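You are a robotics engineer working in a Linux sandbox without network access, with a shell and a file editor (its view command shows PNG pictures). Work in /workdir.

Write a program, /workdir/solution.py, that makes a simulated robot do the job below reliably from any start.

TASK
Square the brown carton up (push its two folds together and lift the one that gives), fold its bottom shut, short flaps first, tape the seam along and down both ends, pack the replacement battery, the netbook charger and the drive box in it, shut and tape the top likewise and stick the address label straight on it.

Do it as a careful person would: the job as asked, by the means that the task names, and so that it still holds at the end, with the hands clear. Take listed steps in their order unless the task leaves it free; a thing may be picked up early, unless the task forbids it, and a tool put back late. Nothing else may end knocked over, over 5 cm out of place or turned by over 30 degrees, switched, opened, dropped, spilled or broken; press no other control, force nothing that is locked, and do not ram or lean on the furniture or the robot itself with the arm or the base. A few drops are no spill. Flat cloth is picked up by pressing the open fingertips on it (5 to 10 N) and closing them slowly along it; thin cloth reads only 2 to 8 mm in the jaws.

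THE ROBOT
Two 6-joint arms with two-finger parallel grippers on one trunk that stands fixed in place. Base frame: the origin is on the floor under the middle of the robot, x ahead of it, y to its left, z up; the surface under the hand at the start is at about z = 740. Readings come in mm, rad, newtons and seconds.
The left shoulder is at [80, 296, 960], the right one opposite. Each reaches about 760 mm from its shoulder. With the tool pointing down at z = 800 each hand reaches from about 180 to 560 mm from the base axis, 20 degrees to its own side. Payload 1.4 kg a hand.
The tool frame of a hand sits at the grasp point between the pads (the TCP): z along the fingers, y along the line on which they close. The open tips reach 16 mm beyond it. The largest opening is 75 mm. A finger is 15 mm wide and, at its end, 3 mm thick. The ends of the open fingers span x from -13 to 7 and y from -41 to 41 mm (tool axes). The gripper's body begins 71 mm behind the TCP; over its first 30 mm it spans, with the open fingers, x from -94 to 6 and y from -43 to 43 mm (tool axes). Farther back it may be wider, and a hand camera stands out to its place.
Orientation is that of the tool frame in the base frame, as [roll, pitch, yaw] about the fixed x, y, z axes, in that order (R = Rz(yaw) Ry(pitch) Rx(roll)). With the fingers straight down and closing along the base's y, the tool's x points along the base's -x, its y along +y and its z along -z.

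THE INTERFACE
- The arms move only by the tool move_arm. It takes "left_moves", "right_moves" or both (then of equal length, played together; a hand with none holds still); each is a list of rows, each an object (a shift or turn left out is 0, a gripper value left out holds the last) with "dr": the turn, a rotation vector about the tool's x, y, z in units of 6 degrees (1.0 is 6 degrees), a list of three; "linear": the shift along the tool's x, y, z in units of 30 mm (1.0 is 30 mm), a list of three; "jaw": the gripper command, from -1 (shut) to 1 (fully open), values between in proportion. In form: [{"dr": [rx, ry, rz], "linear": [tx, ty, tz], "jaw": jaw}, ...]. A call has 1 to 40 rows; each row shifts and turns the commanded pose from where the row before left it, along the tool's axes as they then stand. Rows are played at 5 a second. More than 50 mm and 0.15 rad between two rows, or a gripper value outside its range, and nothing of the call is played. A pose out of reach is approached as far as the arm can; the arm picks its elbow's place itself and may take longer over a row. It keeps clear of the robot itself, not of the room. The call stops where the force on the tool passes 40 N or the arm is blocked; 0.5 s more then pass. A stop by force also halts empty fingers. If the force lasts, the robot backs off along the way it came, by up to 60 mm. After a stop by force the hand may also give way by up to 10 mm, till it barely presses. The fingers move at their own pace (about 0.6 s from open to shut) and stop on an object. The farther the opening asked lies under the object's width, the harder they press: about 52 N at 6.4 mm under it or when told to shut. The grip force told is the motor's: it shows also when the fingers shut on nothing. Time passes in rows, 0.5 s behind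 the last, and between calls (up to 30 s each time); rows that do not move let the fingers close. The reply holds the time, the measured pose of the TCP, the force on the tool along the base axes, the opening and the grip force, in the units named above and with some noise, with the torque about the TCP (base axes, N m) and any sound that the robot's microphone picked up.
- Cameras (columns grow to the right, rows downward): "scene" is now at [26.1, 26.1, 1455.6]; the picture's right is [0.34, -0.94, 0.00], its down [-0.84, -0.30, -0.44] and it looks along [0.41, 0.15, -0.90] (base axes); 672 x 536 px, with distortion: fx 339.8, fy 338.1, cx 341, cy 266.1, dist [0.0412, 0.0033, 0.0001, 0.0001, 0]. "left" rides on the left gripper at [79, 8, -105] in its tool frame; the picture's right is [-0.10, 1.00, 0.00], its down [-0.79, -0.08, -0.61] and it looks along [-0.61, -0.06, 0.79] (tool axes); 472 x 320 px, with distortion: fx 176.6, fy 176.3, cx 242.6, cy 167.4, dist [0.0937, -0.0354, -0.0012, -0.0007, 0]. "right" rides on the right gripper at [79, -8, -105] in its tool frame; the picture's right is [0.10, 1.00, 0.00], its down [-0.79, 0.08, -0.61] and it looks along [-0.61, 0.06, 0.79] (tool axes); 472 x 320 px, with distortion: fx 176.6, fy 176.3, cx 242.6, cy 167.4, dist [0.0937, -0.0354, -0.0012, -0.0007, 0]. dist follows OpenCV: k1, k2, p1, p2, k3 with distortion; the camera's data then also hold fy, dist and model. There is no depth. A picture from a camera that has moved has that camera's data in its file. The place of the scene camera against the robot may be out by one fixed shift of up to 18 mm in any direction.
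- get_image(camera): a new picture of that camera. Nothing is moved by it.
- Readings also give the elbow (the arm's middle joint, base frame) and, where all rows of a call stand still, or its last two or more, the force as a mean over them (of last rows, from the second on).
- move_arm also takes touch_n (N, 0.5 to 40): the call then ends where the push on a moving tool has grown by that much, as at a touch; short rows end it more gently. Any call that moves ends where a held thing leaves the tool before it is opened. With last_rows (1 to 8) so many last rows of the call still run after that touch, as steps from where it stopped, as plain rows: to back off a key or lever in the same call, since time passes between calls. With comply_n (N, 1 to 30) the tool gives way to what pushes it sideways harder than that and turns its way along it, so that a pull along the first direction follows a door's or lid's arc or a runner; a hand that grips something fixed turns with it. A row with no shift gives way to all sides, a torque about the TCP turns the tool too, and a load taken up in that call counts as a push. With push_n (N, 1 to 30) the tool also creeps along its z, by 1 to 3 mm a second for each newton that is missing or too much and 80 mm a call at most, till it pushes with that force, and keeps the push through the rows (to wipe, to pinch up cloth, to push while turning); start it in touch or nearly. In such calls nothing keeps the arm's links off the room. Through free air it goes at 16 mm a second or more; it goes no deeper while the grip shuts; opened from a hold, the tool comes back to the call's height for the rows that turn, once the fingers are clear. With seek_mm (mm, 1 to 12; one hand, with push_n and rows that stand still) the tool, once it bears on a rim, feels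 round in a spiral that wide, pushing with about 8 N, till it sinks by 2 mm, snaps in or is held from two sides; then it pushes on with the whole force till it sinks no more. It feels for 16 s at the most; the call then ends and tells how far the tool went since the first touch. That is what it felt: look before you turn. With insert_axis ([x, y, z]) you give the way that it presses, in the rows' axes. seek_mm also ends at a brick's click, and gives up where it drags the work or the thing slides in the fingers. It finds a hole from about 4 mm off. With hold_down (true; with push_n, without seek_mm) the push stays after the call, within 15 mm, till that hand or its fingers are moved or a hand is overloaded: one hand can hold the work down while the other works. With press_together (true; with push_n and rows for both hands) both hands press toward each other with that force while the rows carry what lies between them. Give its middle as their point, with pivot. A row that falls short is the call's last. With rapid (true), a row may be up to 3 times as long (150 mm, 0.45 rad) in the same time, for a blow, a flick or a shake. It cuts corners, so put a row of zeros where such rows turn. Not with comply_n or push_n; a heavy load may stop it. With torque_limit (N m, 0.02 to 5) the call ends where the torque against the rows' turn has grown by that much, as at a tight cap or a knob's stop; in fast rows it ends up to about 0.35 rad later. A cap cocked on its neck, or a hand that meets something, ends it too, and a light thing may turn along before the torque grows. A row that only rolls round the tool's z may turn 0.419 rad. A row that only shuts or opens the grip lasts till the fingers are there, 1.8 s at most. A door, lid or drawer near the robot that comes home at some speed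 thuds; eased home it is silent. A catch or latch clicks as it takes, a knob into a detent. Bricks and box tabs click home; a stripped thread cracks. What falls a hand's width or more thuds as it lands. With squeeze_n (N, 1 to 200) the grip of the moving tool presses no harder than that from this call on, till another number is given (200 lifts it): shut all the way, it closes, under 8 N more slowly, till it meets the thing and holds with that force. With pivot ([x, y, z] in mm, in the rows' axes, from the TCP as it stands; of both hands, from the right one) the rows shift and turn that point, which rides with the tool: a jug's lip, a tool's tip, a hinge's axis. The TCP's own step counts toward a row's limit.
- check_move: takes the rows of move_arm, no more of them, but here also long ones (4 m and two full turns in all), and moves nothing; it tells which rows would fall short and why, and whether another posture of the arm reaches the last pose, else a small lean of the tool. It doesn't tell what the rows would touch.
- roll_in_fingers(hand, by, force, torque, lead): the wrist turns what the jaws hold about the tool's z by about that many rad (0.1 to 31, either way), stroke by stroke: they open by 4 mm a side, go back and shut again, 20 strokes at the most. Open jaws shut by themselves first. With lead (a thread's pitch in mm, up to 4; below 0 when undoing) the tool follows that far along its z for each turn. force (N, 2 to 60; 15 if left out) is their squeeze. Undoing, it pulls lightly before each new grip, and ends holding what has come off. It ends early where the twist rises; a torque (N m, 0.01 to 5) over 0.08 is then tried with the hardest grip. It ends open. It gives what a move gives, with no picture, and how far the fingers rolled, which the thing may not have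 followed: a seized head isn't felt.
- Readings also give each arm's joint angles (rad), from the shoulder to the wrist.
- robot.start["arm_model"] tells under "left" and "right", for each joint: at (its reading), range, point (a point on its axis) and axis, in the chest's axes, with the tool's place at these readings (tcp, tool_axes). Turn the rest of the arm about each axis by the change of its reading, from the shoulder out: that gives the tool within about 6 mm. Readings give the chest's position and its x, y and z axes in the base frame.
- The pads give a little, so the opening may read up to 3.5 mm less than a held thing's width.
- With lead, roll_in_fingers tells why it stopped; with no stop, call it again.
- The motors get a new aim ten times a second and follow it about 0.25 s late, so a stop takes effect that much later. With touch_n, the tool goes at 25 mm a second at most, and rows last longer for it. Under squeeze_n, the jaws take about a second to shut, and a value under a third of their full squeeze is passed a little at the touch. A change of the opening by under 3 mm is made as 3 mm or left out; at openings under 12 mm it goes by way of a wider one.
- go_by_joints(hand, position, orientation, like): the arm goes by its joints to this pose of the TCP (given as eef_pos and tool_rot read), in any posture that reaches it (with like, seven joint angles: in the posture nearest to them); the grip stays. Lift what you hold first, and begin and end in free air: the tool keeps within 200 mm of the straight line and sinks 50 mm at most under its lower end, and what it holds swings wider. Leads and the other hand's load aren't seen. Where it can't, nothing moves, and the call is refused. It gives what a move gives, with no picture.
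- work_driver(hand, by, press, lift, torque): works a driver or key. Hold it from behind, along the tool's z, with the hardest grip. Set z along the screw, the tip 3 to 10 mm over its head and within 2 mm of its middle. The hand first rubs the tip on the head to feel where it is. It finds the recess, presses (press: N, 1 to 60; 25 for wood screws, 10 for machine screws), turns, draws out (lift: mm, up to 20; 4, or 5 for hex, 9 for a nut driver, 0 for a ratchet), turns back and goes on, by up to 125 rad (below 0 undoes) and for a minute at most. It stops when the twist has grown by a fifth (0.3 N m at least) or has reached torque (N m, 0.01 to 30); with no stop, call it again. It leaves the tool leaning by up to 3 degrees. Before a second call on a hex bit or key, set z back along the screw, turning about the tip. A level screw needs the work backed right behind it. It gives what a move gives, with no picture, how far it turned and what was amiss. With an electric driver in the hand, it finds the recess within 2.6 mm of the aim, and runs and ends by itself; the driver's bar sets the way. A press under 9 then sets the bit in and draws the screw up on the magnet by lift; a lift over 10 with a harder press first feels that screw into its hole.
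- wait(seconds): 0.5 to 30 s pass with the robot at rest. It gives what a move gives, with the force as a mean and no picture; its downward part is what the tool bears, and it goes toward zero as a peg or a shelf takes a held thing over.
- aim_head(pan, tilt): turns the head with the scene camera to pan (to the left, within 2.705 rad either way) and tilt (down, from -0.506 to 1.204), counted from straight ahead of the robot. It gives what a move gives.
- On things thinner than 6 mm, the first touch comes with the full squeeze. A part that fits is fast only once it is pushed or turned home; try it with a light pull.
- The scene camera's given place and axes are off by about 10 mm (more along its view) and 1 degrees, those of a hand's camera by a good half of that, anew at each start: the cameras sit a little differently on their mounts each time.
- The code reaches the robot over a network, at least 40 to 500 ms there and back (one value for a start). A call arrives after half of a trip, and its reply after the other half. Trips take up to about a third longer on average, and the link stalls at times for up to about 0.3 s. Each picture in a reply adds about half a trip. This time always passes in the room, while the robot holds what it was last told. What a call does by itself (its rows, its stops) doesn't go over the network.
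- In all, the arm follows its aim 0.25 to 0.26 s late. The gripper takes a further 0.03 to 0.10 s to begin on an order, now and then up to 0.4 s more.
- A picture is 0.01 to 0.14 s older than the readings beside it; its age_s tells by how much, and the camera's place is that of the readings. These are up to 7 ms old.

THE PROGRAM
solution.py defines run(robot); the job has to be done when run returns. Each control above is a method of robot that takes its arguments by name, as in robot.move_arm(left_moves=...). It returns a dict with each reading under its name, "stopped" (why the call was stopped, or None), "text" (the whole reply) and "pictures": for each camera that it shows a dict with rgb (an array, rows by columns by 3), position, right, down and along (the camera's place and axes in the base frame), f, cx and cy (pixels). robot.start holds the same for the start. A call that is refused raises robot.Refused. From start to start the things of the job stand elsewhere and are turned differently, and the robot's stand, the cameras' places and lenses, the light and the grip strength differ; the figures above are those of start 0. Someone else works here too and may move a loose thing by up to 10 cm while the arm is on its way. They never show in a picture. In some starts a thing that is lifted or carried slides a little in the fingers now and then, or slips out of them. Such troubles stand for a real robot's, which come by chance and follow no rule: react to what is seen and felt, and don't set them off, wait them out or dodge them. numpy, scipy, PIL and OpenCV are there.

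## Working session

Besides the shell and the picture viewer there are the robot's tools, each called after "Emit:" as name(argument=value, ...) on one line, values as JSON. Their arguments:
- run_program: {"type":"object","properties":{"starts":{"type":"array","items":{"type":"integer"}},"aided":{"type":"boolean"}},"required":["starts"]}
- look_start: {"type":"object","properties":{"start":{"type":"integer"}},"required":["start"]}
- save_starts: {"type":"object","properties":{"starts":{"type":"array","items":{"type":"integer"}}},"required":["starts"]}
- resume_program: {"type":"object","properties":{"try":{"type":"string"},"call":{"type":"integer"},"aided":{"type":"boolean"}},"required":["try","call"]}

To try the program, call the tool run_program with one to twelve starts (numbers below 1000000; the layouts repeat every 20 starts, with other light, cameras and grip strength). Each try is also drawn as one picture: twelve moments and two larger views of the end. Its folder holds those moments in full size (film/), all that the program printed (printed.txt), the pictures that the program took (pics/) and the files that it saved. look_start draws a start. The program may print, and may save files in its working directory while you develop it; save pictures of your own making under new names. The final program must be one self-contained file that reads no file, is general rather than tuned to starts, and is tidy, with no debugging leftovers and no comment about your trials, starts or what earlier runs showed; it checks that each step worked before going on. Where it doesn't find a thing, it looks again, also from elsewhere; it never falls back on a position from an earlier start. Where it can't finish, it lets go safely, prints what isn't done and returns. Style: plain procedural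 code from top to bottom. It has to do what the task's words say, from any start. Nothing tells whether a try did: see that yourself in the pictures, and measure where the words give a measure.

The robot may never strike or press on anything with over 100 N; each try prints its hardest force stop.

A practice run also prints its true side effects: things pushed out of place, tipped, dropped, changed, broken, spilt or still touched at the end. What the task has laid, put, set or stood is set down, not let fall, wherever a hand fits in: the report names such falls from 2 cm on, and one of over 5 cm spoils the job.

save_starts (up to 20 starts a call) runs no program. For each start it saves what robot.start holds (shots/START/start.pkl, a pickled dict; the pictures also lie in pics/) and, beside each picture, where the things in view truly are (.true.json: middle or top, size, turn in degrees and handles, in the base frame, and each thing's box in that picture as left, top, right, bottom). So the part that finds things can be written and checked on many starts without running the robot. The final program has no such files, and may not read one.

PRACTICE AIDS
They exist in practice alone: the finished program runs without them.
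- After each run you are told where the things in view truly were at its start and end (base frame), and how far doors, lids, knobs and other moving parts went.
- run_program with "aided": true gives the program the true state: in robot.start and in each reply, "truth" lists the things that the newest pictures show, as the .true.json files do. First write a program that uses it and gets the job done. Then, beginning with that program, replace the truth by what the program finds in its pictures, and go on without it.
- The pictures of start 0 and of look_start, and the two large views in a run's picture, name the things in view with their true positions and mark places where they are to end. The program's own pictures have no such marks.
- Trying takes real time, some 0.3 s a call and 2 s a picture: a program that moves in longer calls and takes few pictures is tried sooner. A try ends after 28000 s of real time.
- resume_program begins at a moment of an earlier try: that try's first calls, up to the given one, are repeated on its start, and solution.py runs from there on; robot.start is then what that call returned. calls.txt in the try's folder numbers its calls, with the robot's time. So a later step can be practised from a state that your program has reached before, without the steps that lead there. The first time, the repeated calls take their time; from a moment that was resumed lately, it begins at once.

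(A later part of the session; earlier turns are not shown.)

```bash
cd /workdir && cat src/fold.py && for s in 54 55 56 70; do echo == $s; grep -h "Trouble" runs/095_start$s/log.txt; done; grep STOP runs/09[05]_*/leads.txt | awk '$6<88 && $6>40' | cut -c6-170
```

```text
# ---------------------------------------------------------------- folding the flaps
# In the frame of the standing carton, x runs along the seam. Flaps 0 and 1 are the short ones, 2 and 3 the long ones.

SHANK = np.r_[2:6, 8:20]
BROKEN = 52         # how far a short flap is bent at first


def sprung_back(angle):
    """Where a flap comes to rest after it has been folded to an angle."""
    return np.clip(0.654 * (angle - 11), 0, 90)


def on_flap(rim, flap, angle):
    """Where the fingertips bear on a flap that is folded in by an angle."""
    hinge, inward, _ = hinges(rim)[flap]
    along, onward = flap_axes(inward, angle)
    return hinge + along * np.interp(angle, [0, 90, 135], [58, 50, 54] if flap < 2 else [56, 50, 50]) - onward * 4


def behind(rim, flap, angle, off=4):
    """Where the fingertips back the carton: low on a flap that still stands, else on the wall under it."""
    hinge, inward, _ = hinges(rim)[flap]
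    return hinge - inward * off + (flap_axes(inward, angle)[0] * 16 if angle < 35 else -Z * 10)


def ranked_tools(arm, state, stages, best_way, R=tools((0, 15, 30, 45, 60, 72))):
    """Orientations for the fingers in the carton's frame, best first, their scores and the arm's balls.

    Each stage is the carton's parts and the place of the fingertips, which alone may touch it."""
    cost = 13 * size(R[:, :, 2] - unit(best_way))
    ease = np.full(len(R), 30.0)
    for parts, point in stages:
        R, cost, ease = (a[ease > 0] for a in (R, cost, ease))
        pose = placed(state, tip_pose(point, R))
        gap = thing_gap(body(arm, joints_for(arm, *pose)[0], 0), SimpleNamespace(model=parts, state=state))
        ease = np.min([ease, ease_of(arm, pose, ("table",), NOBODY, 0, ITEMS + ("carton",)), 10 + 3 * gap[:, SHANK].min(1), gap[:, 20:].min(1)], axis=0)
    best = np.argsort(cost - ease)[:min(25, (ease > 0).sum())]
    poses = placed(state, tip_pose(np.array([point for _, point in stages]), R[best, None]))
    return R[best], (ease - cost)[best], body(arm, joints_for(arm, *poses)[0], 0)


def best_pair(left, right):
    """The score and the orientations of the best pair out of two rankings, with the arms clear of each other."""
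    if not len(left[0]) or not len(right[0]):
        return -99, None
    gap = ball_gap(left[2][:, None], right[2])
    gap[..., :12] += 12
    score = (left[1][:, None] + right[1] + np.minimum(left[1][:, None], right[1])) / 3 + np.minimum(gap.min((2, 3)) - 45, 0)
    i, k = np.unravel_index(score.argmax(), score.shape)
    return score[i, k], (left[0][i], right[0][k])


def flaps_by_hand(state, flaps):
    """Two opposite flaps, the left hand's first."""
    return sorted(flaps, key=lambda flap: -(frame_of(state)[1] @ hinges(0)[flap][0])[1])


def square_on(flap):
    """Orientations in which both open fingers meet a short flap alike."""
    inward = hinges(0)[flap][1]
    return np.array([tool_axes(inward * lean - Z, inward * camera_side) for lean in (0.6, 0.85) for camera_side in (1, -1)])


def folding_ease(states, rim):
    """How well the hands reach the short flaps square on, for each of the carton's states."""
    states = np.c_[states[:, :2], states[:, 2] % 180]
    return np.min([np.max([least_ease(arm, states, [tip_pose(on_flap(rim, flap, angle), R) for angle in (-20, 45, 148)], 40)
                           for R in square_on(flap)], axis=0) for arm, flap in zip(bot.arms.values(), (1, 0))], axis=0)


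def short_flap_tools(state):
    """Until its bottom is taped the carton shears away from any push that is not square on."""
    rankings = []
    for arm, flap in zip(bot.arms.values(), flaps_by_hand(state, (0, 1))):
        stages = [(standing([state[3], max(a, 0), max(a, 0), 0, 0, 0]), on_flap(state[3], flap, a)) for a in (90, -20, 0, 45, 135)]
        rankings.append(ranked_tools(arm, state, stages, hinges(0)[flap][1] * 0.6 - Z, square_on(flap)))
    return best_pair(*rankings)


def long_flap_tools(state):
    rankings = []
    for arm, flap in zip(bot.arms.values(), flaps_by_hand(state, (2, 3))):
        fold = [(standing([state[3], 90, 90, max(a, 0) * (flap == 2), max(a, 0) * (flap == 3), 0]), on_flap(state[3], flap, a)) for a in (-20, 0, 90)]
        anvil = [(standing([state[3], 90, 90, 0, 0, 0]), behind(state[3], flap, angle)) for angle in (50, 50, 0)]
        rankings.append(ranked_tools(arm, state, fold + anvil if arm.side == "left" else anvil + fold, hinges(0)[flap][1] - Z * 0.8))
    return best_pair(*rankings)


def folding_place(rim):
    """A place on the way from the work place to the robot's middle where the short flaps can be folded."""
    states = states_between(bot.work, vec(370, np.clip(bot.work[1], -60, 60), 90), 16)
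    clear = room_for(states, balls_of([part(Z * 40, (113, 73, 40), CARD)]))[0]
    return states[np.argmax([min(short_flap_tools(np.r_[state, rim])[0], gap, 16) - k / 3 for k, (state, gap) in enumerate(zip(states, clear))])]


def drag(goal):
    """Pinch an upright long flap and slide the standing carton to a goal."""
    carton = things["carton"]
    side, camera_side, lean, shift = grid_of((1, -1), (1, -1), range(-40, 41, 10), (-60, 0, 60)).T
    for _ in range(6):
        inset = 48 * np.sin(np.radians(carton.state[np.where(side > 0, 7, 6)]))
        grips = np.c_[shift, side * (71.5 - inset), 0 * side + carton.state[3] + 48], turn(Y, lean) @ tool_axes(-Z, X * camera_side[:, None])
        goal = facing(carton.state, goal)
        if apart(carton.state, goal) < 12:
            return
        states, options = way_round(carton.state, goal, 16), []
        for arm in bot.arms.values():
            ease = ease_of(arm, placed(states[:, None], raised(grips, 42)), (), NOBODY, 36, ITEMS + ("carton",))
            ease[0] = np.min([ease_of(arm, placed(carton.state, raised(grips, z)), ("carton",), NOBODY, 36) for z in (0, 55)], axis=0)
            ease = np.minimum.accumulate(ease)
            score = (ease > 3).sum(0) * 10 + ease[-1].clip(0, 12) - np.abs(lean) / 20 - np.abs(shift) / 30
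            options.append((score.max(), arm, score.argmax(), states[(ease[:, score.argmax()] > 3).sum() - 1]))
        score, arm, k, end = max(options, key=lambda option: option[0])
        print('drag',carton.state[:3],end,arm.side,side[k],camera_side[k],lean[k],shift[k],round(score),len(states))
        if score < 15:
            break
        grip = grips[0][k], grips[1][k]
        clear(swept(carton.state, end, (113, 73, 30)))
        park(other(arm))
        arm.jaw = 36
        reach(arm, placed(carton.state, raised(grip, 55)))
        if not still_there("carton"):
            continue
        go(arm, *placed(carton.state, grip), step=8)
        settle(arm)
        set_jaw(arm, 0, squeeze_n=30)
        if 0.5 < arm.width < 8:
            follow((arm, [placed(state, raised(grip, 2)) for state in way_round(carton.state, end)]), learn=False)
            if lag(arm) < 15:
                settle(arm)
            carton.state[:3] = end
        cshow('dragged',DBG.aid); brief(arm)
        set_jaw(arm, 36)
        let_off(arm, Z * 55)
        locate("carton")
    raise Trouble("the carton could not be slid to its place")


def pinch_ease(arm, state, flap, grips):
    """How well each grip bends a short flap in and leaves it again."""
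    hinge, inward, _ = hinges(state[3])[flap]
    others = SimpleNamespace(state=state, model=[piece for k, piece in enumerate(standing(state[3:])) if k // 3 != flap])
    ease = []
    for angle, drawn in ((0, 50), (0, 0), (30, 0), (30, 50), (BROKEN, 0)):
        poses = placed(state, within((hinge, turn(np.cross(Z, inward), angle)), backed(grips, drawn)))
        ease += [ease_of(arm, poses, (), NOBODY, 36, ("carton",)), thing_gap(body(arm, joints_for(arm, *poses)[0], 36), others).min(-1) + 4]
    return np.min(ease, axis=0)


def break_flap(flap):
    """Pinch a short flap and bend it in between the long ones. Until that is done the open carton shears away from any push."""
    carton = things["carton"]
    camera_side, lean, shift = grid_of((1, -1), range(-48, 49, 8), range(-48, 49, 12)).T
    grips = np.c_[0 * shift, shift, 0 * shift + 50], turn(X, lean) @ tool_axes(-Z, Y * camera_side[:, None])
    scores = {side: pinch_ease(arm, carton.state, flap, grips).clip(None, 18) - np.abs(lean) / 15 - np.abs(shift) / 20 for side, arm in bot.arms.items()}
    arm = bot.arms[max(SIDES, key=lambda side: scores[side].max())]
    k = scores[arm.side].argmax(); print('break',flap,arm.side,[s.max().round() for s in scores.values()],camera_side[k],lean[k],shift[k])
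    if scores[arm.side].max() < -6:
        return drag(folding_place(carton.state[3]))
    hinge, inward, _ = hinges(carton.state[3])[flap]
    rest = sprung_back(BROKEN)
    poses = [placed(carton.state, within((hinge, turn(np.cross(Z, inward), angle)), picked(grips, k)))
             for angle in np.r_[np.linspace(carton.state[4 + flap], BROKEN, 18), np.linspace(BROKEN, rest, 8)]]
    park(other(arm))
    arm.jaw = 36
    reach(arm, backed(poses[0], 50))
    if not still_there("carton"):
        return
    go(arm, *poses[0], step=8, learn=False)
    set_jaw(arm, 0, squeeze_n=40); cshow('pinched',DBG.aid); brief(arm)
    if 0.5 < arm.width < 8:
        press(arm, poses[:18], -Z * 3); cshow('bent',DBG.aid); brief(arm)
        press(arm, poses[18:], np.zeros(3))
        carton.state[4 + flap] = rest
    set_jaw(arm, 36)
    go(arm, *backed(arm.goal, 50), step=10, learn=False); cshow('broken',DBG.aid)
    locate("carton")


def tip_path(state, R, points):
    return [placed(state, tip_pose(point, R)) for point in points]


def flap_move(arm, state, flap, R, last, angle):
    """The move that takes a flap on from one angle to the next, with the push that it is felt to need."""
    inward = frame_of(state)[1] @ hinges(0)[flap][1]
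    before, after = np.interp([last, angle], *(([state[4 + flap], 45 + max(state[4 + flap], 0) * 0.6], [0, 5.6]) if flap < 2 else ([0, 18, 30], [0, 8.5, 7.5])))
    push = turn(np.cross(Z, inward), angle - last) @ (0.75 * felt(arm) + 0.25 * before * flap_axes(inward, last)[1])
    along, onward = flap_axes(inward, angle)
    push = push + (after - before) * onward - along * (push @ along) / 2
    return arm, tip_path(state, R, [on_flap(state[3], flap, a) for a in np.linspace(last, angle, 4)[1:]]), push * min(1, 14 / size(push))


def come_to_flaps(choose, flaps, jaw):
    """Bring the fingers before two opposite flaps. Tells the arm, its flap and its orientation for each."""
    carton = things["carton"]
    for _ in range(4):
        score, pair = choose(carton.state)
        if score < 4 or flaps != (0, 1):
            drag(folding_place(carton.state[3]) if flaps == (0, 1) else bot.work)
            score, pair = choose(carton.state)
        print('tools',round(score),*[x for R in pair for x in ((R[:,2]*10).round(),(R[:,0]*10).round())])
        hands = list(zip(bot.arms.values(), flaps_by_hand(carton.state, flaps), pair))
        for arm, flap, R in hands:
            arm.jaw = jaw
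            travel(arm, placed(carton.state, tip_pose(on_flap(carton.state[3], flap, -28), R)))
        settle(*bot.arms.values())
        if still_there("carton"):
            return hands
    raise Trouble("the carton does not stay in its place")


def leave_flaps(hands):
    follow(*[(arm, line(arm.goal, raised(backed(arm.goal, 55), 25))) for arm, _, _ in hands], learn=False)


def fold_short_flaps():
    """Fold both short flaps far in at once, or down on what is packed, so that they spring back to level."""
    carton = things["carton"]
    for flap in (0, 1) * 3:
        if carton.state[3] > 120 and carton.state[4 + flap] < 14:
            break_flap(flap)
    hands = come_to_flaps(short_flap_tools, (0, 1), 40)
    state = carton.state
    first = int(np.clip(min(state[4:6]), 0, 80) // 10 * 10)

    def sweep(angles):
        follow(*[(arm, tip_path(state, R, [on_flap(state[3], flap, a) for a in angles(flap)]), np.zeros(3)) for arm, flap, R in hands],
               learn=False, rest=0)

    sweep(lambda flap: np.linspace(-22, first, 5 + first // 6))
    reached, going = np.zeros(2), hands; print('state',state); cshow('swept',DBG.aid); [brief(a) for a,_,_ in hands]
    angles = list(range(first, 141, 10)) + [148, 148]
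    for last, angle in zip(angles, angles[1:]):
        if not going or follow(*[flap_move(arm, state, flap, R, last, angle) for arm, flap, R in going], learn=False):
            break
        for arm, flap, _ in going:
            reached[flap] = angle - max(lag(arm) - 4, 0)
        if angle in (30,50,140,148): cshow('sh%d'%angle,DBG.aid); print('    ',reached,*[x for a,_,_ in hands for x in (felt(a),(pose_of(a)[0]-a.goal[0]).round())])
        going = [hand for hand in going if lag(hand[0]) < (25 if angle < 125 else 11)]
        if len(going) < 2 and angle < 125:
            break
    call("wait", seconds=1)
    state[4:6] = np.maximum(state[4:6], sprung_back(reached))
    sweep(lambda flap: np.linspace(reached[flap] - 8, max(reached[flap] - 90, -20), 9))
    leave_flaps(hands)
    cshow('off',DBG.aid)
    return min(reached) > 128


def crease(hand, backer, far):
    """Fold a long flap to an angle, with the other hand behind the carton."""
    (arm, flap, R), (anvil, opposite, anvil_R), state = hand, backer, things["carton"].state
    angles = [a for a in (0, 5, 10, 15, 21, 27, 34, 44, 55, 65, 75, 85, 92, 92) if min(state[4 + flap], 40) - 6 < a <= far]
    before, at = tip_path(state, R, [on_flap(state[3], flap, angles[0] + a) for a in (-25, 0)])
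    slope = np.tan(np.radians(state[4 + opposite] + 8)) if state[4 + opposite] < 35 else 0.1
    near, backing = tip_path(state, anvil_R, [behind(state[3], opposite, state[4 + opposite], off) for off in (20, 4)])
    inward = frame_of(state)[1] @ hinges(0)[flap][1]
    follow((arm, line(arm.goal, before, 10)), (anvil, line(anvil.goal, near, 10)))
    settle(arm, anvil)
    follow((arm, line(before, at, 6)), (anvil, line(near, backing, 6)))
    for last, angle in zip(angles, angles[1:]):
        move = flap_move(arm, state, flap, R, last, angle)
        went = not follow(move, (anvil, [backing], -(inward + Z * slope) * max(move[2] @ inward, 0)), learn=False) and lag(arm) < 24
        if angle in(15,34,55): cshow('lg%d'%angle,DBG.aid); print('    ',*[x for a in (arm,anvil) for x in (felt(a),(pose_of(a)[0]-a.goal[0]).round())])
        if not went:
            break
    if went and far > 90:
        call("wait", seconds=2)
    state[4 + flap] = went * np.interp(far, [34, 92], [16, 53])
    path = tip_path(state, R, [on_flap(state[3], flap, a) for a in np.linspace(angle, state[4 + flap] - 20, 7)[1:]])
    follow((arm, path, np.zeros(3)), (anvil, [backing] * 4 + line(backing, near, 8), np.zeros(3)), learn=False)
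    cshow('off',DBG.aid)


def fold_long_flaps():
    """Crease the long flaps so that they stay half shut.

    A push on a stiff flap tips the empty carton unless it is backed as high up, so there the first flap is only broken
    until the second is done. A flap that catches on the edge of a short one is free once the other has pressed that down."""
    first, second = sorted(come_to_flaps(long_flap_tools, (2, 3), 0), key=lambda hand: hand[1])
    state = things["carton"].state
    for hand, backer, far in ((first, second, 34 if state[3] > 120 else 92), (second, first, 92), (first, second, 92)):
        if state[4 + hand[1]] < far * 0.45:
            crease(hand, backer, far)
    leave_flaps((first, second))
    return min(state[6:8]) > 41
== 54
Trouble: a long flap did not go down
== 55
Trouble: a long flap did not go down
Trouble: a long flap did not go down
== 56
Trouble: a long flap did not go down
== 70
Trouble: the gun slipped out of the hand
Trouble: the tape gun ran off its way
Trouble: the tape gun ran off its way
Trouble: the tape gun ran off its way
090_start40/leads.txt:795 l dr 6.8 dp 47 [-19. -40.  17.] [ 4.1 -1.4  1.7  0.3 -6.2  1. ] F [1. 3. 1.] STOP
090_start43/leads.txt:332 r dr 1.7 dp 79 [-15.   6. -77.] [  0.4   8.9   4.6 -12.2   0.8   1. ] F [ 0. -2.  9.] STOP
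090_start45/leads.txt:920 r dr 4.1 dp 42 [ -4.  20. -37.] [ 1.   4.5  0.7 -2.7 -3.2  1. ] F [ 2. -0. -1.] STOP
090_start46/leads.txt:407 r dr 1.8 dp 43 [ 11.  12. -40.] [ 1.2  5.  -0.4 -4.8 -1.8  1.3] F [ 3. -2.  3.] STOP
090_start50/leads.txt:395 r dr 12.7 dp 67 [-1.  0. 67.] [ 0.  -2.6 -1.7 -7.8 -0.4 -0.7] F [-2. -1. -2.] STOP
090_start50/leads.txt:428 r dr 11.4 dp 62 [ 0.  0. 62.] [ 0.  -2.4 -2.2 -5.8 -0.3 -1.5] F [ 0. -1. -1.] STOP
095_start54/leads.txt:805 r dr 14.0 dp 72 [19. 39. 57.] [ 0.6 -2.2 -1.9 -8.1 -4.2 -2. ] F [-0. -1.  1.] STOP
095_start55/leads.txt:869 r dr 13.1 dp 70 [16. 40. 56.] [ 0.9 -1.8 -2.6 -7.4 -4.4 -0.5] F [-1. -2.  1.] STOP
095_start56/leads.txt:867 r dr 14.4 dp 74 [24. 39. 58.] [ 0.7 -2.3 -2.3 -8.  -4.1 -1.9] F [-0. -2.  1.] STOP
095_start68/leads.txt:485 r dr 18.8 dp 87 [-31.  -8. -81.] [ 0.6  2.7  2.5 11.7 -0.9  3. ] F [-0.  0.  1.] STOP
095_start70/leads.txt:476 r dr 13.1 dp 67 [ 3. -1. 67.] [-0.2 -2.3 -2.4 -7.1 -0.6 -1.6] F [ 1. -0. -1.] STOP
095_start70/leads.txt:479 r dr 13.3 dp 67 [ 1.  2. 67.] [ 0.1 -2.3 -2.1 -7.8 -0.3 -1.4] F [-1. -0. -2.] STOP
095_start70/leads.txt:482 r dr 10.9 dp 60 [-2. -0. 60.] [ 0.2 -2.6 -1.9 -5.2 -0.1 -1.6] F [ 1. -1. -1.] STOP
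095_start70/leads.txt:511 r dr 11.3 dp 60 [ 3. -0. 60.] [ 0.1 -1.6 -1.6 -7.7  0.8 -3.2] F [-1. -0. -1.] STOP
095_start70/leads.txt:514 r dr 12.4 dp 64 [ 3.  2. 64.] [-0.  -1.5 -1.5 -9.3  0.5 -3.6] F [ 0. -1. -1.] STOP
095_start70/leads.txt:517 r dr 12.2 dp 64 [ 3.  3. 64.] [ 0.1 -1.5 -1.7 -8.9  0.6 -3.3] F [ 0. -1. -2.] STOP
095_start70/leads.txt:552 r dr 13.2 dp 69 [ 0.  1. 69.] [ 0.1 -2.4 -2.6 -7.3  0.  -1.2] F [ 0.  1. -2.] STOP
095_start70/leads.txt:580 r dr 12.8 dp 67 [ 1.  3. 67.] [ 0.2 -2.2 -2.5 -6.9 -0.2 -1.6] F [ 1. -0. -2.] STOP
095_start70/leads.txt:583 r dr 13.5 dp 67 [ 1.  3. 67.] [ 0.3 -2.2 -2.1 -7.9  0.  -1.7] F [ 1.  0. -1.] STOP
095_start70/leads.txt:608 r dr 12.0 dp 65 [ 3.  0. 65.] [-0.  -1.7 -1.8 -8.3  0.5 -3.2] F [ 0. -0.  0.] STOP
095_start70/leads.txt:617 r dr 14.5 dp 76 [ 8.  5. 75.] [ -0.3  -2.   -1.9 -10.3   0.7  -4.1] F [-0. -0. -2.] STOP
095_start70/leads.txt:620 r dr 12.3 dp 65 [ 5.  7. 64.] [-0.1 -1.7 -1.8 -8.6  0.4 -3.2] F [ 0. -2. -0.] STOP
095_start70/leads.txt:683 r dr 13.6 dp 80 [-0.  3. 80.] [ 0.1 -3.1 -3.1 -6.4 -0.8 -1.2] F [-0.  0. -2.] STOP
095_start70/leads.txt:686 r dr 13.1 dp 67 [ 3.  3. 67.] [ 0.  -2.4 -2.  -7.6 -0.6 -1.6] F [ 0. -1. -2.] STOP
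095_start70/leads.txt:689 r dr 10.5 dp 60 [-1.  0. 60.] [ 0.1 -2.5 -2.3 -4.4 -0.1 -1.8] F [-1. -0. -1.] STOP
095_start70/leads.txt:715 r dr 10.6 dp 57 [ 4.  1. 57.] [-0.1 -1.6 -1.5 -7.4  0.7 -2.9] F [-1.  0.  1.] STOP
095_start70/leads.txt:724 r dr 12.8 dp 68 [ 8.  5. 67.] [-0.3 -2.  -1.5 -9.2  0.9 -3.9] F [ 1.  1. -2.] STOP
```

```bash
cd /workdir && grep -h "STOP" runs/0[89]*/log.txt | grep -v "in row" | head -3; awk '/===== 7/,/rips/' runs/095_start52/log.txt | grep -v "^   fit" | cut -c1-150 | tail -42; grep -n "checkpoint" runs/095_start52/log.txt runs/095_start70/log.txt runs/095_start55/log.txt | awk '{print $1,$3,$5}' | sed 's/runs.095_start//; s/.log.txt:[0-9]*:==//' | tr '\n' ';'
```

```text
   (-126, 18) [ 3.  3. -1.] [-0. -1. -0.]
   (-102, 19) [-1. -2. -0.] [ 0. -0. -0.]
   (-97, 13) [ 2.  1. -3.] [-0. -0. -1.]
  [504] heard: rip
   (-95, 12) [ 2. -1. -0.] [ 1. -0. -6.]
  [505] heard: rip
   (-85, 12) [-2. -0.  1.] [  1.  -0. -12.]
  [510] heard: rip
  [510] STOP stopped in row 13 (right hand): the arm was blocked; the commanded pose is now the measured one
   (-55, 12) [ 4.  4. -4.] [ 0. -0. -0.]
  [512] heard: rip, rip
  [512] STOP stopped in row 19 (right hand): the arm was blocked; the commanded pose is now the measured one
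   (-20, 12) [-3.  4. -4.] [ 0. -0. -0.]
  [514] heard: rip, rip
  [514] STOP stopped in row 21 (right hand): the arm was blocked; the commanded pose is now the measured one
   (20, 12) [-3.  4. -3.] [ 0. -0. -0.]
    l p [500.1 118.8 922.2] err [ 3.  -1.8  3.2] [-0.5 -0.7 -0. ] felt [ -2.9   0.3 -12.6] F [ 1. -0. 10.] w 0.0
20.00000000000001 [-83.2 -59.5 179. ]
  [523] heard: rip, rip
  [523] STOP stopped in row 17 (right hand): the arm was blocked; the commanded pose is now the measured one
   (60, 12) [-5.  7. -3.] [ 0. -0. -0.]
  [526] heard: rip, rip
   (85, 12) [-5. -3.  6.] [  1.   0. -10.]
  [527] heard: rip
   (98, 12) [ 2. -1.  3.] [ 1. -0. -7.]
   (100, 13) [ 2.  3. -1.] [-0. -0. -1.]
   (112, 17) [ 1.  4. -4.] [-0. -0. -0.]
   (130, 12) [-3. -3.  6.] [ 0.  0. -0.]
   (129, -14) [ 0. -2.  1.] [ 0.  0. -0.]
   (125, -17) [ 1. -2.  2.] [-1.  1.  0.]
  [533] heard: rip
   (125, -19) [-2.  2.  1.] [-6. -1. -1.]
   (125, -32) [-1.  3. -6.] [-4.  2.  0.]
   (125, -44) [-0.  1. -2.] [-5.  0. -1.]
   (126, -42) [-2.  1.  1.] [0. 1. 1.]
   (127, -40) [ 2.  1. -1.] [-1.  1.  1.]
   (135, -40) [ 3. -3. -0.] [0. 2. 1.]
   (160, -35) [-2. -1. -1.] [1. 3. 2.]
  [542] heard: snap
   in hand gun ('right',) [0.6] [ 0.6 -0.4  6.1 -0.2  4.5 -0.6]
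#554  gun true [341.0, -373.0, 769.0] 38.0 0 mine [ 331.9 -378.1   38.6]
rips [ 2. 12.  1.]
52 survey 65;52 1 68;52 2 148;52 3 218;52 4 258;52 5 329;52 6 427;52 7 458;52 8 659;52 t 688;52 9 709;52 10 746;52 11 901;52 12 938;52 13 1013;52 14 1113;52 15 1140;52 16 1216;70 survey 66;70 1 69;70 2 116;70 3 188;70 4 218;70 5 288;70 6 383;70 7 433;55 survey 63;55 1 66;55 2 92;55 3 170;55 4 203;55 5 276;55 6 363;55 7 389;55 8 488;55 t 513;55 9 532;55 10 565;55 11 741;55 12 781;55 13 906;55 14 1007;55 15 1030;55 16 1106;
```

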